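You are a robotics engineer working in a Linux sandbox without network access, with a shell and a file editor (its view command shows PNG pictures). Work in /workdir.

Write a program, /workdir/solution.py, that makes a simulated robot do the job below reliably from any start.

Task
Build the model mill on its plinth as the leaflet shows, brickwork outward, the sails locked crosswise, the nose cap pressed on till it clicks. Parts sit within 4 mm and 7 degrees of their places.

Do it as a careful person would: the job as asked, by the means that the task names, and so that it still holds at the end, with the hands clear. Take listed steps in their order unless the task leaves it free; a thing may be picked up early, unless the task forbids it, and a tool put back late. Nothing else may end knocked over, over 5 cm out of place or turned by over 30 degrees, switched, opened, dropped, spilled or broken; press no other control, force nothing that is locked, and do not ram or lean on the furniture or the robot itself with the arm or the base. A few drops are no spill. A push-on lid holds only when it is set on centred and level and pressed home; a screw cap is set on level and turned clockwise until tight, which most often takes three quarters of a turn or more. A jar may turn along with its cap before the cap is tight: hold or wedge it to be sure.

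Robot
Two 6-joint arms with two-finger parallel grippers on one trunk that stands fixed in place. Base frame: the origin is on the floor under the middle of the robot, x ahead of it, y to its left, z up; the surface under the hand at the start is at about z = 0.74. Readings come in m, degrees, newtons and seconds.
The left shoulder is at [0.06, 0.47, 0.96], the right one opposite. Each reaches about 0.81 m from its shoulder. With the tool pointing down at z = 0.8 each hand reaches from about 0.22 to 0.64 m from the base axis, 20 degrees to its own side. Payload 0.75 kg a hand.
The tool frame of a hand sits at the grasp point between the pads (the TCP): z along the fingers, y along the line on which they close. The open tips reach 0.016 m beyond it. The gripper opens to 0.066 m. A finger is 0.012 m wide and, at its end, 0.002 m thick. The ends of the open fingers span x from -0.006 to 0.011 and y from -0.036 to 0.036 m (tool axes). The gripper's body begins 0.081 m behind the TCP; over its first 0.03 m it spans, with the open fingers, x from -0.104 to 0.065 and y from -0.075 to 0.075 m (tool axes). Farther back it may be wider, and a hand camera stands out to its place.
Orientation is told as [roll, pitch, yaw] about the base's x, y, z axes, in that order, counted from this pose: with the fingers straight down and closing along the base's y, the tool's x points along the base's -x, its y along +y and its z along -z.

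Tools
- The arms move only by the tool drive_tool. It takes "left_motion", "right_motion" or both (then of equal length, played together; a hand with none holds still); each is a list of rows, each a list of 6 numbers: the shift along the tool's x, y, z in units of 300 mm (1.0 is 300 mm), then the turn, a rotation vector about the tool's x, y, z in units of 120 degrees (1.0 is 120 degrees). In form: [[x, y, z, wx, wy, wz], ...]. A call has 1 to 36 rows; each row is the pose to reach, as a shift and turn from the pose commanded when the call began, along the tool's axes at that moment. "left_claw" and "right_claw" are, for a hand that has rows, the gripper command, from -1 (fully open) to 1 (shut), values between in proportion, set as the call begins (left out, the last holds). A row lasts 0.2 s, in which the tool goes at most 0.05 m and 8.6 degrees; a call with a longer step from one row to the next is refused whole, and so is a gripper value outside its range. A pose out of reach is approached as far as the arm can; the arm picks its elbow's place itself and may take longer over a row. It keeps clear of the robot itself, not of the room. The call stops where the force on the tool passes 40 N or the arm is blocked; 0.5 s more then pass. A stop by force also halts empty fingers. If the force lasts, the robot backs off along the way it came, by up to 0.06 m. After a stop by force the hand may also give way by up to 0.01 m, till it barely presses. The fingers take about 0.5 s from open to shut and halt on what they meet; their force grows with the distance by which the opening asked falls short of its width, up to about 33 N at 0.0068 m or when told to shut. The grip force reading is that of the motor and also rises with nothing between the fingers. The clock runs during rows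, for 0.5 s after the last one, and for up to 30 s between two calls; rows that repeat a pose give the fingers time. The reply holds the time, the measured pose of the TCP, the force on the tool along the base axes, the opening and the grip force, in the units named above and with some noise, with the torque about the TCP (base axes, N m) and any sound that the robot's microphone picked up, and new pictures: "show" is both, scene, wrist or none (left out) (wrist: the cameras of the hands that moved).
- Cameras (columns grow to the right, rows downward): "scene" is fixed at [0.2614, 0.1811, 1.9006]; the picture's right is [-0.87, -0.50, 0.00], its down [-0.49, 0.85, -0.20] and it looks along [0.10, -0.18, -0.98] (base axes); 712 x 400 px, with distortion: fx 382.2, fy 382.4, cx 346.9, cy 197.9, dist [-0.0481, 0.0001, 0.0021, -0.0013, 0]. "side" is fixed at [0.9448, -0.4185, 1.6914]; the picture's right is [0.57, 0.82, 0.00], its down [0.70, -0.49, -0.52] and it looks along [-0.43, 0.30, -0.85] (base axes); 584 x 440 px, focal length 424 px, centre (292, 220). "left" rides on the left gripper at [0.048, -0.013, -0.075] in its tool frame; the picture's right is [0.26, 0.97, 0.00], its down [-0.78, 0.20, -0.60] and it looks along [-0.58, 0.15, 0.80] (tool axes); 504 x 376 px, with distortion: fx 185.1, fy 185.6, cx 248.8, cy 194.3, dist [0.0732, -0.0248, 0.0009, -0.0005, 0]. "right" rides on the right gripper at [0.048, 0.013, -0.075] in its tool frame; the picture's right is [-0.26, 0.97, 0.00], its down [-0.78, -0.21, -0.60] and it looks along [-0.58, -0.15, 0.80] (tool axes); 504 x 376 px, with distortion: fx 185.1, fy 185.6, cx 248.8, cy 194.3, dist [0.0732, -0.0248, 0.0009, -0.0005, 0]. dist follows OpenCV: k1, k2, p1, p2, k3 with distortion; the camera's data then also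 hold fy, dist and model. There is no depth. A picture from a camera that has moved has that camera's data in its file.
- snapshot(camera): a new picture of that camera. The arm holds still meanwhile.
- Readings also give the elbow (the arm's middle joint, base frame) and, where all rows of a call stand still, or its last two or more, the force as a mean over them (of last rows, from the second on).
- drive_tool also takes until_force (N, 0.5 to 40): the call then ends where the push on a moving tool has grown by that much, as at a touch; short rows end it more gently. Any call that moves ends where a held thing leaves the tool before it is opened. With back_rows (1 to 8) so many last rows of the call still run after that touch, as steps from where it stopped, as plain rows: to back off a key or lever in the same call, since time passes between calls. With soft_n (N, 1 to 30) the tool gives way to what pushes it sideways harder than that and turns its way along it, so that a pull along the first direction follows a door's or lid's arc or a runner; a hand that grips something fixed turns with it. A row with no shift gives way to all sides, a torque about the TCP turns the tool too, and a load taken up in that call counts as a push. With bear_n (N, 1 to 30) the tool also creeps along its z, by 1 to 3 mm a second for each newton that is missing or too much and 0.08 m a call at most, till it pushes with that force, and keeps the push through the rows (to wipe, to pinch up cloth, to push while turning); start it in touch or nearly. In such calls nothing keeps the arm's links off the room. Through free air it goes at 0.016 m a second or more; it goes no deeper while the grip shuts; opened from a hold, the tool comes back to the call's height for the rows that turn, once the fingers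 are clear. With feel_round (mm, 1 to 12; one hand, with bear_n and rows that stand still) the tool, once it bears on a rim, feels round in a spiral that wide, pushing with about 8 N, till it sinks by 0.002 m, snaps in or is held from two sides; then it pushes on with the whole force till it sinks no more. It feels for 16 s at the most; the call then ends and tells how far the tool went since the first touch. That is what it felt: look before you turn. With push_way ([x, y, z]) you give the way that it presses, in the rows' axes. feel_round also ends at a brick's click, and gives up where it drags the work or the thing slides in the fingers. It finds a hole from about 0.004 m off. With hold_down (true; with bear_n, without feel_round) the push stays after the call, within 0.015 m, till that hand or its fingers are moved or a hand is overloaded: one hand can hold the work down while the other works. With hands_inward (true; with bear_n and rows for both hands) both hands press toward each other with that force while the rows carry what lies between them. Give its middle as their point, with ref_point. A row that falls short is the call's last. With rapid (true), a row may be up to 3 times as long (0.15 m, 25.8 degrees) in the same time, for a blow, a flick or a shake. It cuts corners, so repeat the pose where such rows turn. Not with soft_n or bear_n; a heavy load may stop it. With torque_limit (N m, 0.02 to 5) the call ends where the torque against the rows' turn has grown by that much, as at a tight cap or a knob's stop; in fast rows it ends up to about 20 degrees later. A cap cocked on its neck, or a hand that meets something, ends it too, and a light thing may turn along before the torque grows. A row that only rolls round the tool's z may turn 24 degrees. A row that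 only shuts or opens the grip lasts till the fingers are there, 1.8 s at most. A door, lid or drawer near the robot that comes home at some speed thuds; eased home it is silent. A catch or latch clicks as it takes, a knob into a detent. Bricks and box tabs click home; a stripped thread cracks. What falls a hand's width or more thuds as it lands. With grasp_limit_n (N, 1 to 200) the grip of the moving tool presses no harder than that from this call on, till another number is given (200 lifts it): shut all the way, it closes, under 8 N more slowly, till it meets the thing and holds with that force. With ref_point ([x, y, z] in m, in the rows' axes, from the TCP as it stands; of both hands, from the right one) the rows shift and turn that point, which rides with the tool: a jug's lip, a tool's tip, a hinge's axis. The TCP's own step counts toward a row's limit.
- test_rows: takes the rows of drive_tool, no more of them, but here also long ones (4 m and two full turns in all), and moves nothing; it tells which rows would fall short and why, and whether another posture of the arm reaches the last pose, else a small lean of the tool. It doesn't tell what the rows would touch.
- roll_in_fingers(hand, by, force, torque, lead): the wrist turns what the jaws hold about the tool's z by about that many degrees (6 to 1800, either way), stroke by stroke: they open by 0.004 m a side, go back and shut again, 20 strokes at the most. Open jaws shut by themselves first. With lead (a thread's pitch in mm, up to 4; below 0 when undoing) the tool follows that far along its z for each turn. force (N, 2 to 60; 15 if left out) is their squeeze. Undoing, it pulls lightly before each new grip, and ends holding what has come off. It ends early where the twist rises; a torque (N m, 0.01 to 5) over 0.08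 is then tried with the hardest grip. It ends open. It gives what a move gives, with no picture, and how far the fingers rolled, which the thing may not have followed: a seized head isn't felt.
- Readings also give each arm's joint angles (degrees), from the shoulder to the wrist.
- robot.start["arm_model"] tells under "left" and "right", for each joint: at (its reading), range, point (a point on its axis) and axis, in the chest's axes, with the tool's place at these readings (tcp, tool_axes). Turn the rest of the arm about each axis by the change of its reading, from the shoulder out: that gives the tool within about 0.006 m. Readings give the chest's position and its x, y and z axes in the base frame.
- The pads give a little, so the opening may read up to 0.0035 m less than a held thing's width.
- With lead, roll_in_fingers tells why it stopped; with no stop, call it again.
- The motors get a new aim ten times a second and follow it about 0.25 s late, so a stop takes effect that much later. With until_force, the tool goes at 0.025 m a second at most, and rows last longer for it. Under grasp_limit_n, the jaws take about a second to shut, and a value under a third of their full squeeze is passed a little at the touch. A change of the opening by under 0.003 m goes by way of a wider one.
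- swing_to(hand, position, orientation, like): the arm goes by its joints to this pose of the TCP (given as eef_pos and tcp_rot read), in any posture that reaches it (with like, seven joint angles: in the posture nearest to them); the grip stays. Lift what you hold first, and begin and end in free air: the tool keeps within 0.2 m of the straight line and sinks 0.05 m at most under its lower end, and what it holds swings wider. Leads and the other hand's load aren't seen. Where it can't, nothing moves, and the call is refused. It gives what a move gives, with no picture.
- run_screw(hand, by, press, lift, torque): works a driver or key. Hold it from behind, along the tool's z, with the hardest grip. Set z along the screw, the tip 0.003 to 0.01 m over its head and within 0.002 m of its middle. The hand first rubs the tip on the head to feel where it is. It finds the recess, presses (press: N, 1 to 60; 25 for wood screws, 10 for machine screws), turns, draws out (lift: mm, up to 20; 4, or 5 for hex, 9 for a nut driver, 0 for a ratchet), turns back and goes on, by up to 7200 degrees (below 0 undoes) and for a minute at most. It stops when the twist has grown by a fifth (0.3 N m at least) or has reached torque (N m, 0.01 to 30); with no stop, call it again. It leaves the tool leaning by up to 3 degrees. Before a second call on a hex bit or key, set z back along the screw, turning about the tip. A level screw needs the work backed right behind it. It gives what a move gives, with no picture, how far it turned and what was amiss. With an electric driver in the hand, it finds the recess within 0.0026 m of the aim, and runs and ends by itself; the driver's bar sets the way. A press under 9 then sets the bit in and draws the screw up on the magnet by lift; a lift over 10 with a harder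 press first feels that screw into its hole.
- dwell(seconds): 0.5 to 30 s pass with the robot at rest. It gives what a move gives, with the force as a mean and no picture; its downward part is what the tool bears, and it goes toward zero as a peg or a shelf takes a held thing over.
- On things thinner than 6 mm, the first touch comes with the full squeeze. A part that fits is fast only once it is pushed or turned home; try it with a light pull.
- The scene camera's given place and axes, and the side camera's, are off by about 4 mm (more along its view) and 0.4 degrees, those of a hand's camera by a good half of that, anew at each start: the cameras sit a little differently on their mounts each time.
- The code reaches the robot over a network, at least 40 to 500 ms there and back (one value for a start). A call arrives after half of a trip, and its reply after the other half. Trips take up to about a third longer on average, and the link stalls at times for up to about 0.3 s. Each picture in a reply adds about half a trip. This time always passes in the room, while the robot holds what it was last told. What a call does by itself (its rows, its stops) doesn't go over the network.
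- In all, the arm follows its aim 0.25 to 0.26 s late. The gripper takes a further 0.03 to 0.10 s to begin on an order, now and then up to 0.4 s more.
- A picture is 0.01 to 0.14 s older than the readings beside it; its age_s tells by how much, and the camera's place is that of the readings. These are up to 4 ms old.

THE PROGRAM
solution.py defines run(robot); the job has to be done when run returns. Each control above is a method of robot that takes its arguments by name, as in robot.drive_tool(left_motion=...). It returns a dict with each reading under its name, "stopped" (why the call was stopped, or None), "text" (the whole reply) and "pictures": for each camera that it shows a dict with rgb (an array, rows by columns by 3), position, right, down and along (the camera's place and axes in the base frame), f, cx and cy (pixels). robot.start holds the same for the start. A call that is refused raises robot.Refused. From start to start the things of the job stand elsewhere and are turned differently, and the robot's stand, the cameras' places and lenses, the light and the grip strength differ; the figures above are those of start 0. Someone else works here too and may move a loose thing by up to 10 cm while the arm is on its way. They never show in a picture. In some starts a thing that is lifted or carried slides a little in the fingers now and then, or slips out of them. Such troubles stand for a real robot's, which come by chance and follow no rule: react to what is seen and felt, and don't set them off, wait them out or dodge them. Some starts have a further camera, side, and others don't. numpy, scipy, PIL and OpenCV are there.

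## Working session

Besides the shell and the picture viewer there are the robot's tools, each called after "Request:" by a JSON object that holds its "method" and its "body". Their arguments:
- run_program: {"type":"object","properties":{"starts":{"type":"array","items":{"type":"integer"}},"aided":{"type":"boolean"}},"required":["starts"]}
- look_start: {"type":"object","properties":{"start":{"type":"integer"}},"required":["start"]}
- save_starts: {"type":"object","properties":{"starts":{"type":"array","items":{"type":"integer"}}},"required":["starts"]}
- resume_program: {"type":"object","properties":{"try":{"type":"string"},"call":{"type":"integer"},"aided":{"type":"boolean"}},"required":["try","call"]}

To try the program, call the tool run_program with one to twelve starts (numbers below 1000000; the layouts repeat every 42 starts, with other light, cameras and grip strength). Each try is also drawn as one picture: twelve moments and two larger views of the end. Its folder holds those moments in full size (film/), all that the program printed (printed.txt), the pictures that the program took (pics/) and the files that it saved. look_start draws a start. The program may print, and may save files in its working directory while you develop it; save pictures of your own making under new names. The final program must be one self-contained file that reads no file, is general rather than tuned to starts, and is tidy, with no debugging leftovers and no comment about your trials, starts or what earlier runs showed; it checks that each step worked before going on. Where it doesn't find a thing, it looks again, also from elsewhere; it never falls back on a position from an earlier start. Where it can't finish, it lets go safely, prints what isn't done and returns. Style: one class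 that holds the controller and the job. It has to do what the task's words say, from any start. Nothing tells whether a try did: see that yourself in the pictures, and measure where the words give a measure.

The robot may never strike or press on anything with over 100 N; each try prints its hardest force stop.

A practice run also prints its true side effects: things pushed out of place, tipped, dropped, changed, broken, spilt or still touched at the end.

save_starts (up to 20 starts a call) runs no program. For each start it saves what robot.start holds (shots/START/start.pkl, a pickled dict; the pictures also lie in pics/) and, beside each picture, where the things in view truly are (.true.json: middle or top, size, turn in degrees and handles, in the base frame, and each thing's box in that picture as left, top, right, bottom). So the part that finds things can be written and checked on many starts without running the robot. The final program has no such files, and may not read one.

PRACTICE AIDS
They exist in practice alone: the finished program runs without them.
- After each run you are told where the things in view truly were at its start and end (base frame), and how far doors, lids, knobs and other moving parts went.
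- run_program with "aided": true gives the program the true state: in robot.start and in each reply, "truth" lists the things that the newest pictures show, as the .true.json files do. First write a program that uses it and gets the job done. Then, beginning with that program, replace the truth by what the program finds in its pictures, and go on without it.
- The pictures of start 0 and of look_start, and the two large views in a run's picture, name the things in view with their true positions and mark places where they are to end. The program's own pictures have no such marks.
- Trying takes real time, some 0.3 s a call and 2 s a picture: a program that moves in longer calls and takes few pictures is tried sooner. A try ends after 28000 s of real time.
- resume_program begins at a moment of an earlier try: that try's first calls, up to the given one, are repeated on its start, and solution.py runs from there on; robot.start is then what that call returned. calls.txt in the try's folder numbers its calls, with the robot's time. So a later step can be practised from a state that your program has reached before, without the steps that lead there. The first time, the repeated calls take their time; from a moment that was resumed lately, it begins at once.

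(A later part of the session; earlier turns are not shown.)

```bash
cd /workdir && cat src/i_handling.py
```

```text
    # ------------------------------------------------------------ handling

    def relabel(self, thing, likeness):
        """Takes a like-looking turn of the thing for its pose."""
        self.redefine(thing, thing.value @ likeness, adjoint(inverse(likeness)) @ self.rates(thing))

    def relabel_for(self, step, thing):
        """Takes the like-looking turn that is nearest to the step's seat."""
        seat, frame = self.seat(step), self.where(thing)
        self.relabel(thing, min(thing.model.likenesses, key=lambda likeness: apart(seat, frame @ likeness)[1]))

    def make_room(self, arm, tools):
        """Sends the other arm home if it is near where this one is to work; gives the balls of that space."""
        other = self.other(arm)
        space = self.arm_balls(arm, self.postures(arm, np.array(tools)), WIDEST, self.load_balls(arm)).reshape(-1, 4)
        if not least_gap(self.arm_balls(other, other.joints, other.gap), space) > 20 * MM:
            self.go_home(other)
        return space

    def inspect(self, thing):
        """Looks at a loose part from two sides and works out anew how it lies."""
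        spot, views, seen_from = self.middle(thing), [], np.zeros(3)
        distances = np.array([0.06, 0.1, 0.15]) + thing.model.radius
        for arm in sorted(self.arms * 2, key=lambda arm: np.linalg.norm(arm.shoulder - spot)):
            if len(views) < 2 and self.face(arm, spot, distances, lambda ways: 8 * (ways[:, 2] - 0.75) ** 2 + 6 * (ways @ seen_from) ** 2):
                views.append(self.look(arm.camera))
                seen_from = unit(views[-1].pose[:3, 3] - spot)
        if views:
            score, frame = max(self.judge(thing, thing.value, spread(2, 4), views), self.identify(thing, spot, views), key=lambda choice: choice[0])
            self.inspected = score, views, thing.value  # DEV
            if score < SURE - 0.05:
                thing.known = False
                thing.false_spots.append(spot)
                raise Trouble(f"the {thing.name} is not where it was seen")
            self.put(thing, frame, spread(1.5, 2))
            self.study_again(views, thing)

    def close_on(self, arm, thing, tool, width, squeeze=FULL_SQUEEZE):
        """Brings the open hand onto a thing, guided by its camera, and closes it."""
        def goal(back):
            return self.where(thing) @ tool @ pose(-Z * back)

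        arm.width = width
        self.set_gap(arm, opening(width))
        self.travel(arm, self.postures(arm, goal(STANDOFF)))
        arm.way_back, planned = arm.tool, goal(0)
        for back, within in ((STANDOFF / 2, 2 * MM), (0, 2 * MM), (0, 1.2 * MM)):
            score = self.look(arm.camera, thing).scores.get(thing, 1)
            if back and score < SURE - 0.05 or apart(planned, goal(0))[0] > 8 * MM:
                thing.doubts += 1
                raise Trouble(f"the {thing.name} is not where the hand is")
            self.settle(arm, goal(back), within)
        self.set_gap(arm, 0, grasp_limit_n=squeeze)
        self.gripped = arm.gap  # DEV
        if not max(width - 5 * MM, EMPTY_GAP) < arm.gap < width + 8 * MM:
            thing.doubts += 1
            raise Trouble(f"the fingers missed the {thing.name}")

    def take(self, arm, thing, grasp):
        """Takes a thing from where it lies, or from the other hand."""
        tool, width, slant = grasp
        giver, way_out = thing.holder, self.way_out(thing)
        if not giver:
            self.make_room(arm, [thing.value @ tool @ pose(-Z * back) for back in (0, STANDOFF)])
        may_jam = slant and width < 7 * MM and self.in_holder(thing)
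        self.close_on(arm, thing, tool, width, 4 + 2 * self.failures if may_jam else FULL_SQUEEZE)
        self.hand_to(thing, arm)
        arm.way_back = None
        if giver:
            self.let_go(giver)
        else:
            self.draw_out(arm, way_out)
        if may_jam:
            self.set_gap(arm, 0, grasp_limit_n=FULL_SQUEEZE)
        self.take_stock(arm, slant)

    def draw_out(self, arm, way):
        """Frees the held thing; if it does not follow a light pull, it is let go again."""
        start, thing = arm.tool, arm.load
        for length in (12 * MM, 20 * MM) if self.in_holder(thing) else ():
            self.glide(arm, shifted(start, unit(way) * length), 5 * MM)
            risen = (arm.tool - start)[:3, 3] @ unit(way)
            if risen < length - 9 * MM:
                self.let_go(arm)
                raise Trouble(f"the {thing.name} sticks in its holder")
            if risen > length - 2 * MM:
                break
        self.glide(arm, shifted(start, way), 6 * MM)
        self.unsettle_mat(0.7)

    def take_stock(self, arm, slant):
        """Finds how the thing sits in the fingers, which centre it and may have turned it square."""
        thing, view = arm.load, self.snapshot(arm.camera)
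        self.unsettle(thing, spread(1.2, np.array([2 + abs(slant) / DEG / 4, 3, 2])) / SLIDING)
        if slant:
            squared = pose(PINCH - Z * arm.width * abs(np.sin(slant)) / 2)
            guesses = [squared @ pose(turn=X * slant * share) @ inverse(squared) @ thing.value for share in (0, 0.5, 1)]
            thing.value = max(guesses, key=lambda guess: self.judge(thing, arm.tool @ guess, spread(1.5, 3), [view])[0])
        self.study(view, thing)

    def let_go(self, arm):
        """Eases off, opens the fingers and draws the hand back."""
        self.follow(arm, [arm.joints])
        if arm.load:
            self.hand_to(arm.load, None)
        arm.way_back = arm.tool @ pose(-Z * STANDOFF)
        self.back_off(arm)

    def back_off(self, arm):
        """Goes back the way the hand came, as far as that is within reach."""
        if not arm.load:
            self.set_gap(arm, opening(arm.width))
        twist, arm.way_back = twist_between(arm.tool, arm.way_back), None
        postures = self.postures(arm, np.array([nudged(arm.tool, twist * share) for share in np.linspace(0, 1, 6)[1:]]))
        self.follow(arm, [*postures[np.isfinite(postures).all(1)]] or [arm.joints])

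    def look_on(self, arm, point, thing, space=None):
        """Turns the camera of a free hand on the broad side of what the other hand holds, or is about to seat."""
        frame = self.where(thing)
        threading = thing.model.entry and abs(frame[2, 2]) < 0.3 and space is not None

        def dislike(ways):
            if threading:
                return 8 * (ways[:, 2] - 0.3) ** 2 + 10 * (ways @ frame[:3, 2] + 0.45) ** 2
            return 8 * (ways[:, 2] - 0.4) ** 2 - 4 * np.abs(ways @ thing.holder.tool[:3, 1])

        self.set_gap(arm, WIDEST)
        return self.face(arm, point, np.array([0.07, 0.1, 0.15]) + min(thing.model.radius, 50 * MM), dislike, space)

    def change_grasp(self, thing, frame, taking):
        """Hands the thing over at the given pose, or else lays it down there."""
        arm = thing.holder
        goal = frame @ inverse(thing.value)
        self.go_home(self.other(arm))
        self.travel(arm, self.postures(arm, goal if taking else shifted(goal, Z * LIFT)))
        self.look(arm.camera, thing)
        if taking:
            if self.look_on(self.other(arm), self.middle(thing), thing):
                self.unsettle(thing, SLACKS[1])
                self.look(self.other(arm).camera, thing)
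            self.take(self.other(arm), thing, taking)
        else:
            arm.way_back = arm.tool
            self.glide(arm, frame @ inverse(thing.value), 6 * MM)
            self.let_go(arm)
            self.put(thing, come_to_rest(thing.model, frame, lambda points: self.ground(points, thing)), spread(3, 5))

    def in_holder(self, thing):
        return any(np.linalg.norm(carry(self.mat.value @ holder, thing.model.centre) - self.middle(thing)) < 5 * MM for holder in thing.holders)

    def loose_parts(self, step):
        return [thing for thing in self.parts if thing.model is step.model and thing not in self.built.values()]

    def pick_up(self, step, parking=False):
        """Takes up one of the parts that suit the step, a stray one first."""
        things = self.loose_parts(step)
        for thing in things:
            if not thing.known:
                self.search(thing)
            if thing.doubts or not self.in_holder(thing):
                self.inspect(thing)
        thing, arm, grasp = self.choose_pick(step, [thing for thing in things if not self.in_holder(thing)] or things, parking)
        self.take(arm, thing, grasp)
        return thing

    def fetch(self, step):
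        """Gets the step's part into a hand that can seat it; a grasp with which that has failed counts for less."""
        for _ in range(8):
            thing = self.arms[0].load or self.arms[1].load or self.pick_up(step)
            arm = thing.holder
            if self.threaded(thing):
                self.relabel_for(step, thing)
                return thing
            costs = self.seating_costs(arm, step, thing, inverse(thing.value)[None], arm.width) + 4 * arm.wear
            change = self.choose_change(step, thing) if costs.min() > PASSING + 2 else (np.inf,)
            if change[0] + 1 < costs.min():
                self.change_grasp(thing, *change[1:])
            elif np.isfinite(costs.min()):
                self.relabel(thing, inverse(step.model.likenesses[costs.argmin()]))
                return thing
            else:
                break
        raise Trouble(f"the {step.name} cannot be seated as it is held")

    def park(self, thing):
        """Lays a held part down where it can be had when its turn comes."""
        step = self.steps[self.parts.index(thing)]
        with self.with_mill_before(step):
            _, frame, _ = self.choose_change(step, thing, parking=True)
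        if frame is None:
            raise Trouble(f"there is no room for the {thing.name}")
        self.change_grasp(thing, frame, None)

    def look_ahead(self, step):
        """Checks on the loose parts that the pictures cast doubt on, and moves those that the mill would hem in."""
        for arm in self.arms:
            if arm.load and arm.load.model is step.model:
                return
            if arm.load:
                self.park(arm.load)
        for later, thing in zip(self.steps, self.parts):
            if thing.known and thing not in self.built.values() and thing.doubts > 2:
                with contextlib.suppress(Trouble):
                    self.inspect(thing)
                if not thing.known:
                    self.search(thing)
            if thing.known and thing.moves_left and self.steps.index(later) > self.steps.index(step):
                if not self.gets_hemmed_in(later, thing):
                    thing.moves_left = 0
                elif self.cheapest_pick([thing], self.costs_to_go(later, thing, 3, parking=True))[1]:
                    thing.moves_left -= 1
                    self.park(self.pick_up(later, parking=True))
```

```bash
cd /workdir && cat src/j_job.py src/z_end.py
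```

```text
    # ------------------------------------------------------------ seating a part

    @staticmethod
    def on_shaft(step):
        return step.seat[2, 2] < 0.5

    def misfit(self, step, thing):
        """The twist from the seat to the part; a turn about the shaft counts for the light sail alone."""
        seat, frame = self.seat(step), self.where(thing)
        if self.on_shaft(step) and step.name != "light sail":
            frame = pose(frame[:3, 3], turn_onto(seat[:3, 2], frame[:3, 2]) @ seat[:3, :3])
        return twist_between(seat, frame)

    def sits(self, step, thing):
        """Whether the part is seen in its place; on the shaft it has more play."""
        self.relabel_for(step, thing)
        allowed = spread(4.2, 10) if self.on_shaft(step) else spread(3.5, 6.5)
        fast = self.clicked or step is not self.steps[-1]
        return fast and np.linalg.norm((self.misfit(step, thing) / allowed).reshape(2, 3), axis=1).max() < 1

    def take_aim(self, work):
        """Notes where the seat is and how the part is held. A part on the shaft may be rocking the mill,
        so the seat then stays where it was, and only its turn is renewed."""
        seat, thing = self.seat(work.step), work.thing
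        if self.threaded(thing):
            turned_like = seat if work.step.name == "light sail" else self.where(thing)
            seat = frames_of(work.seat[:3, 3], turned_like[:3, 1], work.seat[:3, 2])
        work.seat, work.grip = seat, inverse(thing.value)

    @staticmethod
    def seating(work, height):
        """The tool's pose that holds the part so far before its seat."""
        return work.seat @ pose(Z * height) @ work.aside @ work.grip

    def watch(self, work, cameras, touched=1.0):
        """Looks at the part and at what it is to sit on, which may have been rocked; tells whether it was seen."""
        bases = [self.built[work.step.base]] + [self.built["dark sail"] for _ in range(work.step.name == "light sail")]
        for part in self.built.values():
            self.unsettle(part, spread(0.25, 0.35) * touched * (1 + 3 * (part.freedom is THREADED)))
        self.unsettle(work.thing, spread(0.5, 1.2))
        return max(self.look(camera, *bases, work.thing).scores.get(work.thing, 0) for camera in cameras) > SURE

    def gauge(self, work):
        """The part's misfit after a push, as seen from the side, and by its own hand's camera where in doubt."""
        self.watch(work, work.cameras[-1:], 2)
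        if self.on_shaft(work.step) or apart(work.thing.value, inverse(work.grip))[0] > 2.5 * MM:
            self.watch(work, work.cameras[:1], 0.5)
        self.report("saw", work)  # DEV
        return self.misfit(work.step, work.thing)

    def push(self, work, start, end, vigour=0):
        """Moves the part from one height to the other, rubbing it to and fro so that it slips in.
        The arm yields outward as it presses, so it aims a little inward."""
        arm, count = work.arm, 3 + int(abs(start - end) / (4 * MM) + 27 * vigour)
        sideways, outward, axis = frames_of(0 * Z, work.seat[:3, 3] - arm.shoulder, work.seat[:3, 2])[:3, :3].T
        waves = np.sin(np.outer(np.arange(count), (1, 1.6)) + self.random.uniform(0, 2 * np.pi, 2))
        waves[-1] = 0
        ways = vigour * waves @ [outward, sideways]
        tools = np.array([self.seating(work, height) for height in np.linspace(start, end, count)])
        lead = work.lead - 0.8 * MM * outward * max(vigour, self.on_shaft(work.step))
        self.follow(arm, self.postures(arm, shifted(tools, 1.6 * MM * ways + lead)), 0.7 * ways)
        self.report(f"pushed {vigour}", work)  # DEV
        if self.on_shaft(work.step) and not vigour:
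            miss = carry(tools[-1], PINCH) - carry(arm.tool, PINCH)
            work.lead = np.clip(work.lead + 0.35 * (miss - axis * (miss @ axis)), -1.5 * MM, 1.5 * MM)

    def line_up(self, work, gate):
        """Holds the part just before the gate, after a look at it there."""
        self.settle(work.arm, self.seating(work, gate.height + 5 * MM), 2.5 * MM)
        self.watch(work, work.cameras)
        self.take_aim(work)
        self.settle(work.arm, self.seating(work, gate.height + 2.5 * MM), 0.8 * MM, work.seat[:3, 2])
        self.report("lined", work)  # DEV

    def pass_gate(self, work, gate):
        """Lines the part up and tries it lightly, each time a little differently, until it goes in."""
        for attempt, vigour in zip(range(10), itertools.cycle(gate.vigours)):
            work.aside = nudged(np.eye(4), self.random.normal(0, attempt * spread(0.08 * (X + Y), 0.2 * Z)))
            self.line_up(work, gate)
            aim = gate.height - gate.depth
            self.push(work, aim + 2.5 * MM if vigour else gate.height + MM, aim, vigour)
            misfit = self.gauge(work)
            if 1.2 * MM < gate.height - misfit[2] < THROUGH:
                self.push(work, aim, aim - 3 * MM)
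                misfit = self.gauge(work)
            level = self.on_shaft(work.step) or abs(misfit[4]) < 4 * DEG
            if gate.height - misfit[2] > THROUGH and np.linalg.norm(misfit[:2]) < 3.5 * MM and level:
                work.aside = nudged(np.eye(4), twist_between(np.eye(4), work.aside) / 2)
                return
        raise Trouble(f"the {work.step.name} does not go in")

    def press_home(self, work):
        """Slides the part on, stretch by stretch; where it sticks, the hand eases off and then rubs it on."""
        height, stalls = self.misfit(work.step, work.thing)[2], 0
        for _ in range(12):
            self.push(work, height - MM, max(height - 14 * MM / (1 + bool(stalls)), -(2 + stalls) * MM), 0.2 * stalls)
            height, before = self.gauge(work)[2], height
            if height < (2 + 0.5 * stalls) * MM:
                return
            stalls = (stalls + 1) * (height > before - 3 * MM)
            if stalls > 4:
                break
            if stalls:
                self.settle(work.arm, self.seating(work, height + MM), MM)
        raise Trouble(f"the {work.step.name} does not go home")

    def square_up(self, work):
        """Turns a part of the tower, and with it those below, the way the leaflet has it."""
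        work.seat = frames_of(work.seat[:3, 3], self.drawn_place(work.step)[:3, 1], work.seat[:3, 2])
        work.aside = np.eye(4)
        if abs(twist_between(work.seat, self.where(work.thing))[5]) > 1.2 * DEG:
            self.glide(work.arm, self.seating(work, 0))

    def brace(self, arm):
        """Takes hold of the head."""
        head, other = self.built["head"], self.other(arm)
        tools, widths, costs = tools_for(BRACES, 10)
        slants = np.array([0, -9, 9, -18, 18]) * DEG
        tools = np.array([makeshift(tools, widths * (costs > 0), slant, 0) for slant in slants])
        costs = costs + self.reach_costs(arm, head, head.value @ tools, widths, 0 * Z) + (slants[:, None] / (3 * DEG)) ** 2
        fine = np.isfinite(costs)
        if fine.any():
            balls = self.arm_balls(arm, self.postures(arm, head.value @ tools[fine]), WIDEST)
            costs[fine] += 99 * (least_gap(balls, self.arm_balls(other, other.joints, other.gap)) < 5 * MM)
        self.brace_costs = costs  # DEV
        if not costs.min() < 99:
            raise Trouble("the head cannot be held")
        best = np.unravel_index(costs.argmin(), costs.shape)
        self.close_on(arm, head, tools[best], widths[best[1]])

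    def squeeze(self, arms, tools, before, after):
        """Has the hands push against each other, going from one force and common shift to the next."""
        motions = {}
        for arm, tool, sign in zip(arms, tools, (1, -1)):
            leverage = sign * tool[:3, :3] @ tool_rates(joint_frames(0, arm.joints))[:3]
            aims = [self.aim_for(arm, self.postures(arm, shifted(tool, shift)), np.tanh(force @ leverage / 0.15) * (sign > 0), sign * force)
                    for force, shift in [before + (after - before) * share for share in (0.3, 0.6, 0.9, 1, 1, 1)]]
            if not np.isfinite(aims).all():
                raise Trouble(f"the {arm.name} arm does not reach that far")
            motions[arm] = aims
        rows = {f"{arm.name}_motion": [(twist_between(arm.commanded, aim) / spread(300, 120)).tolist() for aim in aims]
                for arm, aims in motions.items()}
        reply = self.robot.drive_tool(**rows)
        for arm in arms:
            arm.commanded = motions[arm][-1]
        self.check_move(reply, arms)

    def click(self, work):
        """Presses the cap on, harder and harder until it clicks, while the other hand takes up the push.
        If nothing is heard, a light pull shows whether it is fast."""
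        arm, helper = work.arm, self.other(work.arm)
        self.settle(arm, self.seating(work, self.misfit(work.step, work.thing)[2]), MM)
        self.brace(helper)
        tools, state = [arm.tool, helper.tool], np.zeros((2, 3))
        line = unit(carry(tools[1], PINCH) - carry(tools[0], PINCH))
        for force in (2, 4, 6, 8, 10, 12, 14, 17, 20, 23, 26):
            state, before = np.array([line * force, state[1] - 0.8 * (helper.tool - tools[1])[:3, 3]]), state
            self.squeeze([arm, helper], tools, before, state)
            self.report(f"squeeze {force} {state[1] / MM}", work)  # DEV
            if self.clicked or apart(inverse(tools[1]) @ tools[0], inverse(helper.tool) @ arm.tool)[0] > 14 * MM:
                break
        self.squeeze([arm, helper], tools, state, state / 2)
        self.squeeze([arm, helper], tools, state / 2, state * 0)
        self.report("squeeze 0", work)  # DEV
        if not self.clicked:
            self.glide(arm, self.seating(work, 14 * MM), 4 * MM)
            self.clicked = self.gauge(work)[2] < 3 * MM
            if not self.clicked:
                raise Trouble("the nose cap did not click")
        self.let_go(helper)

    def fit(self, step, thing):
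        """Seats a held part while the other hand's camera looks on from the side."""
        arm, watcher, model = thing.holder, self.other(thing.holder), thing.model
        work = Record(step=step, thing=thing, arm=arm, cameras=[arm.camera], seat=self.seat(step), aside=np.eye(4), lead=0 * Z)
        self.take_aim(work)
        arm.wear, self.clicked = arm.wear + 1, self.clicked and self.threaded(thing)
        hover, home = (self.seating(work, height) for height in (model.entry + HOVER, 0))
        space = self.make_room(arm, [hover, home, home @ pose(-Z * STANDOFF)])
        if not self.depth_in(step, thing):
            self.travel(arm, self.postures(arm, hover))
        arm.way_back = hover
        if self.look_on(watcher, carry(work.seat, Z * model.entry), thing, space):
            work.cameras.append(watcher.camera)
        self.unsettle(thing, SLACKS[1] / 2)
        self.watch(work, work.cameras[::-1])
        self.take_aim(work)
        for gate in model.gates:
            if gate.height - self.misfit(step, thing)[2] < THROUGH:
                self.pass_gate(work, gate)
        (self.click if step is self.steps[-1] else self.press_home)(work)
        if any(later.base == step.name for later in self.steps):
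            self.square_up(work)
        self.let_go(arm)
        self.unsettle(thing, spread(1, 1 + 2 * self.on_shaft(step)))
        seen = self.watch(work, work.cameras, 2)
        self.report("left", work)  # DEV
        if not (seen and self.sits(step, thing)):
            raise Trouble(f"the {step.name} does not sit in its place")

    # ------------------------------------------------------------ the job

    def recover(self, trouble):
        """Draws the hands back from whatever they were at, an empty one first."""
        print(f"Trying again: {trouble}.")
        self.unsettle_mat(3)
        for arm in sorted(self.arms, key=lambda arm: bool(arm.load)):
            with contextlib.suppress(Trouble, self.robot.Refused):
                if arm.load and self.threaded(arm.load):
                    self.let_go(arm)
                elif arm.way_back is not None:
                    self.back_off(arm)

    def attempt(self, action, tries):
        for self.failures in range(tries):
            try:
                action()
                return True
            except (Trouble, self.robot.Refused) as trouble:
                self.recover(trouble)
        return False

    def left_in_seat(self, step):
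        """The part that an earlier attempt left in the step's seat, if a new look shows that it sits well."""
        for thing in self.loose_parts(step):
            if thing.known and not thing.holder and self.depth_in(step, thing):
                self.inspect(thing)
                if self.sits(step, thing):
                    return thing
        return None

    def add(self, step):
        thing = self.left_in_seat(step)
        if not thing:
            self.look_ahead(step)
            thing = self.fetch(step)
            self.fit(step, thing)
        self.built[step.name] = thing
        thing.base, thing.freedom = self.built[step.base], THREADED if self.on_shaft(step) else 1

    def withdraw(self):
        """Lays down what is still held and takes the hands away."""
        for arm in self.arms:
            if arm.load:
                self.attempt(lambda: arm.load and self.park(arm.load), 3)
        for arm in self.arms:
            self.attempt(lambda: self.go_home(arm), 3)

    def build(self):
        if self.attempt(self.survey, 3):
            for step in self.steps:
                if not self.attempt(lambda: self.add(step), 10):
                    break
        self.withdraw()
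        missing = [step.name for step in self.steps if step.name not in self.built]
        print(f"Not done: {', '.join(missing)}." if missing else "The mill is built.")


def run(robot):
    MillBuilder(robot).build()
```

```bash
cd /workdir && cat src/g_search.py
```

```text
    # ------------------------------------------------------------ finding things

    def find_mat(self):
        """Finds the green plinth and the mat that it stands on; the mat's pose then anchors the estimate."""
        spots = level_grid((0.2, 0.85), (-0.45, 0.45), 5 * MM) + Z * (TABLE_HEIGHT + MAT_THICKNESS)
        for camera in (self.cameras + [arm.camera for arm in self.arms]) * 2:
            view = self.snapshot(camera)
            green = look_up(view, tint_of(view, ("green",)), project(view, carry(inverse(view.pose), spots + PLINTH_ON_MAT[:3, 3])))
            guess = pose(spots.reshape(-1, 3)[np.argmax(cv2.blur(np.float32(green), (30, 30)))]) @ PLINTH_ON_MAT
            fit = align(self.plinth.model, [self.sight(view, guess, self.plinth)], np.diag(spread(np.array([6, 6, 1]), np.array([0.1, 0.1, 2])) ** 2), self.random)
            if fit.score > DOUBTFUL:
                guess = guess @ fit.move @ inverse(PLINTH_ON_MAT)
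                fit = align(self.mat.model, [self.sight(view, guess, self.mat)], np.diag(spread(np.array([3, 3, 1]), np.array([0.1, 0.1, 1])) ** 2), self.random)
                self.put(self.mat, guess @ fit.move, spread(0, 0))
                self.put(self.plinth, self.mat.value @ PLINTH_ON_MAT, spread(np.array([0.6, 0.6, 0.3]), np.array([0.1, 0.1, 0.4])))
                self.room = [(shape(SURROUNDINGS, pitch=500), self.mat.value), (shape(ROBOT_STAND, pitch=500), np.eye(4))]
                self.track(view, self.mat, needed=DOUBTFUL)
                return
        raise Trouble("the plinth was not found")

    def guesses(self, view, thing, frames, shifts, tolerance):
        """For each pose, its best shift and how well the picture bears that out; the best come first."""
        back, blockers, tint, found = inverse(view.pose), self.sight(view, frames[0], thing)[2], tint_of(view, thing.model.colours), []
        for frame in frames:
            edges = visible_edges(view, thing.model, back @ frame, blockers, 110)
            pixels = project(view, np.float32(carry(back @ frame, edges.points) + (shifts @ back[:3, :3].T)[:, None]))
            scores = edge_support(view, edges, pixels, tolerance, tint) @ edges.weight / (edges.weight.sum() + 4)
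            found.append((scores.max(), shifted(frame, shifts[scores.argmax()])))
        return sorted(found, key=lambda guess: -guess[0])

    def find_leaflet(self, views):
        """Places the leaflet's easel, which the arms have to keep clear of; unseen, it is taken to be close by."""
        frames = [self.mat.value @ place(240, 0, -11, yaw) for yaw in range(-18, 19, 3)]
        shifts = level_grid((-0.07, 0.09), (-0.18, 0.18), 7 * MM).reshape(-1, 3)
        best = DOUBTFUL, self.mat.value @ place(190, 0, -11)
        for _, guess in [guess for view in views for guess in self.guesses(view, self.leaflet, frames, shifts, 3)[:2]]:
            fit = align(self.leaflet.model, [self.sight(view, guess, self.leaflet) for view in views], np.diag(spread(4, 1) ** 2), self.random)
            best = max(best, (fit.score, guess @ fit.move), key=lambda choice: choice[0])
        self.put(self.leaflet, best[1], spread(0, 0))

    def ground(self, points, but, ceiling=np.inf):
        """The height of the table, or of what is on it, at the places of the points."""
        heights = np.full(len(points), self.mat.value[2, 3] - MAT_THICKNESS)
        for thing in self.things():
            if thing not in (but, self.leaflet) and not thing.holder:
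                near = np.linalg.norm((points - self.middle(thing))[:, :2], axis=1) < thing.model.radius
                if near.any():
                    heights[near] = np.maximum(heights[near], top_of(thing.model, thing.value, points[near], ceiling))
        return heights

    def relief(self, thing, spot, reach):
        """A quick stand-in for `ground` around a spot at which the thing is."""
        pitch, half = 2 * MM, thing.model.radius + reach
        grid = spot + level_grid((-half, half), (-half, half), pitch)
        heights = self.ground(grid.reshape(-1, 3), thing, spot[2] + 30 * MM).reshape(grid.shape[:2])
        return lambda points: heights[tuple(np.clip(np.int32((points - grid[0, 0])[:, :2] / pitch + 0.5), 0, len(grid) - 1).T)]

    def ways_to_lie(self, thing, spot, reach):
        """Poses that the thing may have within reach of a spot."""
        model = thing.model
        count = max(24 // sum(like[2, 2] > 0 for like in model.likenesses), 1)
        around = spot + level_grid(*[span(2 * model.radius + reach)] * 2, 4 * MM).reshape(-1, 3)
        ground = self.relief(thing, spot, reach)
        heights = ground(around[np.linalg.norm(around - spot, axis=1) < model.radius + reach / 2])
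        uneven, frames = np.ptp(heights) > 2 * MM, []
        for rest in model.rests:
            for turn in spins(24)[:count if abs(rest[2, 2]) > 0.99 else 24, :3, :3] @ rest:
                frame = pose(spot - turn @ model.centre, turn)
                kept = [shifted(frame, Z * (np.median(heights) - carry(frame, model.corners)[:, 2].min()))]
                for shift in np.array([0 * X, X, -X, Y, -Y]) * 0.6 * reach if uneven else ():
                    new = come_to_rest(model, shifted(frame, shift), ground)
                    if all(np.abs(carry(new - old, model.corners)[:, 2]).max() > 5 * MM for old in kept):
                        kept.append(new)
                frames += kept
        return frames, uneven

    def unexplained(self, view, thing):
        """The pixels that show none of the other known things."""
        free = np.ones(view.rgb.shape[:2], np.uint8)
        bare = 1 if thing.model.colours[0] == "white" else 2  # the mat's label counts as bare mat unless the thing is white too
        for other, frame in view.fingers + self.blockers(view, thing):
            for solid in other.solids[bare if other is self.mat.model else 0:]:
                corners = carry(frame, solid)
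                if corners[:, 2].min() > 0:
                    cv2.fillConvexPoly(free, cv2.convexHull(np.int32(project(view, corners))), 0)
        return cv2.erode(free, np.ones((3, 3), np.uint8), iterations=2 if view.camera.holder else 1)

    def likely_spots(self, thing, views, count):
        """Places on the table where the pictures show the thing's colour among edges, and no known thing."""
        model, pitch = thing.model, 5 * MM
        spots = carry(self.mat.value, level_grid(*TABLE_AREA, pitch))
        heights = self.ground(spots.reshape(-1, 3), thing).reshape(spots.shape[:2])
        spots[..., 2] = cv2.medianBlur(np.float32(heights), 5) + (model.high - model.low).min() / 2
        total, weights = 0, 0.05
        for view in views:
            points = carry(inverse(view.pose), spots)
            pixels, scale = project(view, points), view.focal[0] / np.linalg.norm(points, axis=2)
            seen = in_sight(Record(**{**vars(view), "fingers": []}), points.reshape(-1, 3), []).reshape(scale.shape)
            steep = np.maximum(unit(view.pose[:3, 3] - spots)[..., 2], 0) ** 2
            free = self.unexplained(view, thing)
            weight = seen * look_up(view, free, pixels) * np.minimum(scale * MM, 1) * steep
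            distances = np.array([cv2.distanceTransform(layer | 1 - free, cv2.DIST_L2, 3) for layer in edge_distances(view)])
            busy = np.mean(look_up(view, distances, pixels, slice(None)) < 0.8 * scale * min(model.radius, 30 * MM) + 1, 0)
            total = total + weight * busy ** 3 * look_up(view, tint_of(view, model.colours[:1]), pixels) / 255
            weights = weights + weight
        likelihood = cv2.GaussianBlur(np.float32(total / weights), (0, 0), 0.3 * model.radius / pitch, borderType=cv2.BORDER_CONSTANT)
        room = self.clearance(np.insert(spots.reshape(-1, 1, 3), 3, 0, 2), [thing, self.mat], furniture=False)
        likelihood[room.reshape(scale.shape) < 0.5 * min(model.radius, 24 * MM)] *= 0.5
        likelihood[(np.abs(carry(inverse(self.leaflet.value), spots) - 0.2 * X) < 0.21).all(2)] = 0
        for spot in thing.false_spots:
            likelihood[np.linalg.norm(spots - spot, axis=2) < 25 * MM] *= 0.2
        self.likelihood = likelihood.copy()  # DEV
        for _ in range(count):
            best = np.unravel_index(likelihood.argmax(), likelihood.shape)
            if likelihood[best] > 0.02:
                yield spots[best]
            likelihood[np.linalg.norm(spots - spots[best], axis=2) < max(model.radius, 30 * MM)] = 0

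    def judge(self, thing, guess, deviations, views):
        """Refines a guess in the pictures that show it best; gives its score and pose."""
        model = thing.model
        sights = [self.sight(view, guess, thing) for view in self.best_views(thing, carry(guess, model.centre), views)]
        factor = adjoint(pose(model.centre, guess[:3, :3].T)) * deviations
        fit = align(model, sights, factor @ factor.T, self.random)
        frame = guess @ fit.move
        paint = paint_match(model, [self.sight(view, frame, thing) for view in views if model.patches])
        for other in self.things():
            if other is not thing:
                inside = depth_outside(model.planes, carry(inverse(frame) @ self.where(other), other.model.skin)) < -3.5 * MM
                if inside.sum() > 2 or np.linalg.norm(carry(frame, model.centre) - self.middle(other)) < 9 * MM:
                    return 0, frame
        return fit.score * (0.3 + 0.7 * paint) * fit.length / (fit.length + 10), frame

    def best_views(self, thing, centre, views):
        def worth(view):
            points = carry(inverse(view.pose), centre + box(1, 1, (0, 0.5)) * thing.model.radius)
            return np.mean(in_sight(view, points, self.sight(view, pose(centre), thing)[2])) ** 2 * view.focal[0] / np.linalg.norm(points[0])

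        worths = np.array([worth(view) for view in views])
        return [views[k] for k in np.argsort(-worths)[:3] if worths[k] > 0.3 * worths.max()]

    def identify(self, thing, spot, views):
        """The best of the ways in which the thing may lie at about that spot: its score and pose."""
        model, best = thing.model, (0, None)
        reach = max(0.4 * model.radius, 13 * MM)
        frames, uneven = self.ways_to_lie(thing, spot, reach)
        deviations = spread(3, np.array([5, 5, 6])) if uneven else spread(np.array([3, 3, 1.5]), np.array([2.5, 2.5, 6]))
        masks = {view: self.unexplained(view, thing) for view in self.best_views(thing, spot, views)}
        for view in list(masks)[:1]:
            tolerance = max(2.5, 0.14 * model.radius * view.focal[0] / np.linalg.norm(spot - view.pose[:3, 3]))
            guesses = self.guesses(view, thing, frames, level_grid((-reach, reach), (-reach, reach), reach / 5).reshape(-1, 3), tolerance)
            tried = []
            for score, guess in guesses:
                if score > max(0.2, 0.7 * guesses[0][0]) and len(tried) < 8:
                    if all(np.trace(np.swapaxes(old @ model.likenesses, 1, 2)[:, :3, :3] @ guess[:3, :3], 0, 1, 2).max() < 2.86 for old in tried):
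                        tried.append(guess)
                        score, frame = self.judge(thing, guess, deviations, views)
                        new = max(look_up(seen, mask, project(seen, carry(inverse(seen.pose) @ frame, model.skin))).mean()
                                  for seen, mask in masks.items())
                        best = max(best, (score * min(new / 0.6, 1), frame), key=lambda choice: choice[0])
        return best

    def find(self, thing, views, needed, anywhere):
        """Looks for a part in the pictures: in its holders, then all over the table."""
        choices = [self.judge(thing, self.mat.value @ holder, spread(1.5, 1.5), views) for holder in thing.holders]
        choices = [(score + 0.1, frame) for score, frame in choices if score > DOUBTFUL] + [(0, None)]
        for spot in self.likely_spots(thing, views, 5) if anywhere and max(score for score, _ in choices) < SURE + 0.1 else ():
            choices.append(self.identify(thing, spot, views))
            if choices[-1][0] > SURE + 0.2:
                break
        score, frame = max(choices, key=lambda choice: choice[0])
        thing.score = score  # DEV
        if score > needed:
            self.put(thing, frame, spread(2, min(0.1 / thing.model.radius, 5)))

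    def find_missing(self, views):
        """Looks for the large parts first; they then help to place the pictures in which the rest is sought."""
        for thing in sorted(self.parts, key=lambda thing: (len(thing.holders) < 4, -thing.model.radius)):
            if not thing.known and thing.model.radius > 30 * MM:
                self.find(thing, views, SURE + 0.1, anywhere=len(thing.holders) < 4)
        self.study_again(views)
        for thing in sorted(self.parts, key=lambda thing: -thing.model.radius):
            if not thing.known:
                self.find(thing, views, SURE - 0.1, anywhere=True)

    def look_over(self, spots, distance):
        """Pictures of places on the table from above, each by the hand on that side."""
        views = []
        for spot in spots:
            arm = self.arms[int(spot[1] < self.mat.value[1, 3] / 2)]
            if np.linalg.norm((self.other(arm).tool[:3, 3] - spot)[:2]) < 0.25:
                self.go_home(self.other(arm))
            if self.face(arm, spot, [distance, distance + 0.04], lambda ways: 5 * (1 - ways[:, 2])):
                views.append(self.look(arm.camera))
        return views

    def survey(self):
        for arm in self.arms:
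            self.regain_aim(arm)
            self.calibrate_camera(arm)
            self.go_home(arm)
        self.find_mat()
        self.find_leaflet([self.look(camera) for camera in self.cameras])
        views = [self.look(camera) for camera in self.cameras]
        for arm in self.arms:
            for way in ((0, 0.3, 1), (-1, -0.3, 0.7), (0.2, 1, 0.6), (-0.6, 0.6, 1)):
                way = unit(np.multiply(way, (1, arm.side, 1)))
                if self.face(arm, self.plinth.value[:3, 3], [0.11, 0.14], lambda ways: 6 * (1 - ways @ way)):
                    self.look(arm.camera)
            views += self.look_over(carry(self.mat.value, np.array([(x, y * arm.side, 0) for x, y in SURVEY]) * MM), 0.17)
            self.go_home(arm)
            self.calibrate_camera(arm)
        self.views = views  # DEV
        self.find_missing(views)

    def search(self, thing):
        """Looks for a lost part: at likely spots, then all over the table, from where it last was outward."""
        for arm in self.arms:
            self.go_home(arm)
            if not arm.load:
                self.set_gap(arm, WIDEST)
        last = np.r_[self.middle(thing)[:2], self.mat.value[2, 3]]
        views = [self.look(camera) for camera in self.cameras]
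        everywhere = carry(self.mat.value, np.array([(x, y * side, 0) for x, y in SURVEY for side in (1, -1)]) * MM)
        for spots in [*self.likely_spots(thing, views, 3), last], everywhere:
            for spot in sorted(spots, key=lambda spot: np.linalg.norm(spot - last)):
                views += self.look_over([spot], 0.15)
                self.find(thing, views[-2:], SURE + 0.1, anywhere=True)
                if thing.known:
                    return
        self.find(thing, views, SURE - 0.1, anywhere=True)
        if not thing.known:
            raise Trouble(f"the {thing.name} was not found")
```

```bash
cd /workdir && cat mk.py ed.py && ls dev tmp | head -120 && cat dev/devcls.py && cat dev/exp_full.py; cat dev/lg.sh dev/st.sh
```

```text
import sys,glob
def source(final=False):
    P=[open(f).read().strip('\n') for f in sorted(glob.glob('/workdir/src/*.py'))]
    s=''.join(('\n\n' if p.startswith(' ') else '\n\n\n')*(i>0)+p for i,p in enumerate(P))+'\n'
    return ''.join(l for l in s.splitlines(True) if not(final and '# DEV' in l))
if __name__=='__main__':
    a=sys.argv[1:]
    s=source(not a)+''.join(open(f'/workdir/dev/{n}.py').read() for n in (['harness']+a if a else []))
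    open('/workdir/solution.py','w').write(s);compile(s,'s','exec');print(len(s.splitlines()),'lines')
import glob
def sub(a,b,f=None):
    F=[g for g in ([f] if f else sorted(glob.glob('/workdir/src/*.py'))) if a in open(g).read()]
    assert len(F)==1,(F,a)
    s=open(F[0]).read();assert s.count(a)==1,(s.count(a),a);open(F[0],'w').write(s.replace(a,b))
def method(name,new):
    import re
    for g in glob.glob('/workdir/src/*.py'):
        s=open(g).read();m=re.search(r'^( *)(@staticmethod\n *)?def '+name+r'\(.*\n(\1 .*\n|\n(?=\n*\1 ))*',s,re.M)
        if m:open(g,'w').write(s[:m.start()]+new.strip('\n')+'\n'+s[m.end():] if new.strip() else s[:m.start()]+s[m.end():].lstrip('\n'));return
    raise KeyError(name)
dev:
__pycache__
a_old.py
arm.py
ba.py
ba0.py
c.py
c_old.py
calls.py
devcls.py
dims.json
dims.py
dump.py
exp_first.py
exp_full.py
exp_half.py
exp_noise.py
exp_survey.py
exp_tab.py
expl.py
fing.py
gates.py
harness.py
kin.py
lg.sh
m.py
off.py
rubsim.py
show.py
st.sh
txt.py
z.py

tmp:
a.png
alltxt.py
an.py
an2.py
an3.py
an4.py
b.png
ba.pkl
cap_st0.pkl
cap_st1.pkl
cap_st10.pkl
cap_st11.pkl
cap_st12.pkl
cap_st13.pkl
cap_st14.pkl
cap_st15.pkl
cap_st16.pkl
cap_st17.pkl
cap_st18.pkl
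cap_st19.pkl
cap_st2.pkl
cap_st20.pkl
cap_st21.pkl
cap_st22.pkl
cap_st23.pkl
cap_st24.pkl
cap_st25.pkl
cap_st26.pkl
cap_st27.pkl
cap_st28.pkl
cap_st29.pkl
cap_st3.pkl
cap_st30.pkl
cap_st31.pkl
cap_st32.pkl
cap_st33.pkl
cap_st34.pkl
cap_st35.pkl
cap_st36.pkl
cap_st37.pkl
cap_st38.pkl
cap_st39.pkl
cap_st4.pkl
cap_st40.pkl
cap_st41.pkl
cap_st5.pkl
cap_st6.pkl
cap_st7.pkl
cap_st8.pkl
cap_st9.pkl
cap_sv0.pkl
cap_sv10.pkl
cap_sv12.pkl
cap_sv2.pkl
cap_sv3.pkl
cap_sv31.pkl
cap_sv36.pkl
cap_sv7.pkl
col.py
dbg1.py
dbg2.py
dbg3.py
dbg4.py
e.py
e1.py
e2.py
e3.py
e4.py
e5.py
edit1.py
edit2.py
edit3.py
edit4.py
errs.py
f.py
fake.py
fan.py
fk.sh
fk_all.txt
fr.npy
fr1.py
fr2.py
fr3.py
frozen
gh.py
h.py
def short(t): return ''.join(w[:4] for w in t.name.replace('window ','').split())
def vec(v): return '['+' '.join(f'{x:.1f}' for x in v)+']'
class Dev(MillBuilder):
    limit=2500
    def say(s,*a): log(f'[{s.robot.n} t{s.robot.t:.0f} c{time.process_time():.0f}]',*a)
    def study(s,v,*f,**k):
        v=super().study(v,*f,**k);s.say('  look',v.camera.name[0],' '.join(f'{short(t)}:{x:.2f}'.replace('0.','.') for t,x in v.scores.items() if t in f or x<SURE or t is s.mat))
        if not os.environ.get('OFFLINE') and (f or not hasattr(v,'saved')):
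            v.saved=1;os.makedirs('ov',exist_ok=True);cv2.imwrite(f'ov/{v.n:04d}.jpg',overlay(s,v,2,set(v.scores)|set(f)))
        return v
    def snapshot(s,c):
        v=super().snapshot(c);v.n=s.robot.n;return v
    def note(s,r): s.last=r;super().note(r)
    def report(s,w,k):
        if w[:6]=='pushed':s.vig=w[7:10];s.pushed=mmdeg(twist_between(k.seat,k.arm.tool@inverse(k.grip)))[:3];return
        a=k.thing.holder;o=[w,vec(mmdeg(s.misfit(k.step,k.thing)))]
        if w=='saw':o+=['v'+s.vig,vec(s.pushed)]
        if w!='lined':o+=['base',vec(mmdeg(twist_between(s.base0,s.built[k.step.base].value)))]
        if w[:2]=='sq':
            b=s.other(a);o=[w,vec(mmdeg(twist_between(k.seat,s.where(k.thing)))),'brace',vec((b.tool-s.braced)[:3,3]*1e3),'F',vec(s.last[a.name+'_wrist_force']),vec(s.last[b.name+'_wrist_force'])]
        s.say(' ',*o)
    def brace(s,a): super().brace(a);s.braced=a.tool;s.say(f' braced cost {s.brace_costs.min():.1f} gap',f'{a.gap*1e3:.1f}',vec(a.joints/DEG))
    def fit(s,step,t):
        s.base0=s.built[step.base].value;save_state(s,f'state{s.robot.n:04d}.pkl');s.say(' fit',step.name,t.holder.name,vec(s.postures(t.holder,s.seat(step)@inverse(t.value))/DEG));super().fit(step,t)
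    def inspect(s,t):
        try:super().inspect(t)
        finally:
            if hasattr(s,'inspected'):s.say(' inspect',t.name,f'{s.inspected[0]:.2f}',vec(mmdeg(twist_between(s.inspected[2],t.value))),'at',s.spot(t));del s.inspected
    def spot(s,t): return vec(carry(inverse(s.mat.value),s.middle(t))*1e3)+' up '+vec(s.where(t)[2,:3])
    def take(s,arm,t,g):
        s.say(' take',arm.name,t.name,f'cost {s.plan_cost[0]:.1f} w {g[1]*1e3:.0f} slant {g[2]/DEG:.0f} at',vec(carry(g[0],PINCH)*1e3),'dir',vec(g[0][:3,2]))
        try:super().take(arm,t,g)
        finally:s.say(' took gap',f'{getattr(s,"gripped",0)*1e3:.1f} {arm.gap*1e3:.1f}',vec(mmdeg(twist_between(g[0]@pose(PINCH),inverse(t.value)@pose(PINCH)))) if t.holder is arm else '')
    def add(s,step):
        if s.robot.t>s.limit:raise TimeoutError('limit')
        s.say('STEP',step.name);save_state(s,f'state{s.robot.n:04d}.pkl');super().add(step);s.say('DONE',step.name,vec(mmdeg(twist_between(s.drawn_place(step),s.built[step.name].value))))
    def change_grasp(s,t,f,tk): s.say(' change','pass' if tk else 'lay',vec(carry(inverse(s.mat.value),f[:3,3])*1e3),'up',vec(f[2,:3]));super().change_grasp(t,f,tk)
    def recover(s,t): s.say('TROUBLE',t,'/'.join(f.name for f in traceback.extract_tb(t.__traceback__)[3:]));o=sys.stdout;sys.stdout=None;super().recover(t);sys.stdout=o
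    def search(s,t):
        s.say(' search',t.name);save_state(s,f'state{s.robot.n:04d}.pkl');super().search(t);s.say(' found',f'{t.score:.2f}',s.spot(t))
    def survey(s):
        super().survey();s.say('SURVEY',' '.join(f'{short(t)}:{t.score:.2f}'+'?'*(not t.known) for t in s.parts if t.score<.7))
def guarded(b,f):
    try:f()
    except TimeoutError:print('TIME')
    except Exception:log(traceback.format_exc());print('EXC',traceback.format_exc()[-300:])
    b.say('END',len(b.built)-1,list(b.built)[-1],resource.getrusage(0).ru_maxrss//1024)
def run(robot):
    b=Dev(Rec(robot));guarded(b,b.build)
# lg.sh run from to [regex-to-drop]
d=/workdir/runs/${1/_/_start}; awk -v a=${2:-0} -v b=${3:-99999} '{if(match($0,/^\[[0-9]+/))n=substr($0,2,RLENGTH-1)+0; if(n>=a&&n<=b)print}' $d/log.txt | grep -Ev "${4:-NOTHING}" | sed -E 's/^\[([0-9]+) t[0-9]+ c[0-9]+\] +/\1 /; s/ mat:\.[5-9][0-9]//; s/-0\.0/0/g; s/\.0\b//g; s/([ [-])0\./\1./g' | cut -c1-170
# st.sh run "step" [drop] : log of one step
d=/workdir/runs/${1/_/_start}; awk -v s="STEP $2" '/STEP /{on=index($0,s)>0} on' $d/log.txt | grep -Ev "${3:-look}" | sed -E 's/^\[([0-9]+) t[0-9]+ c[0-9]+\] +/\1 /; s/ mat:\.[5-9][0-9]//; s/-0\.0/0/g; s/\.0\b//g; s/([ [v-])0\./\1./g; s/ add\/.*\// </' | cut -c1-150
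```

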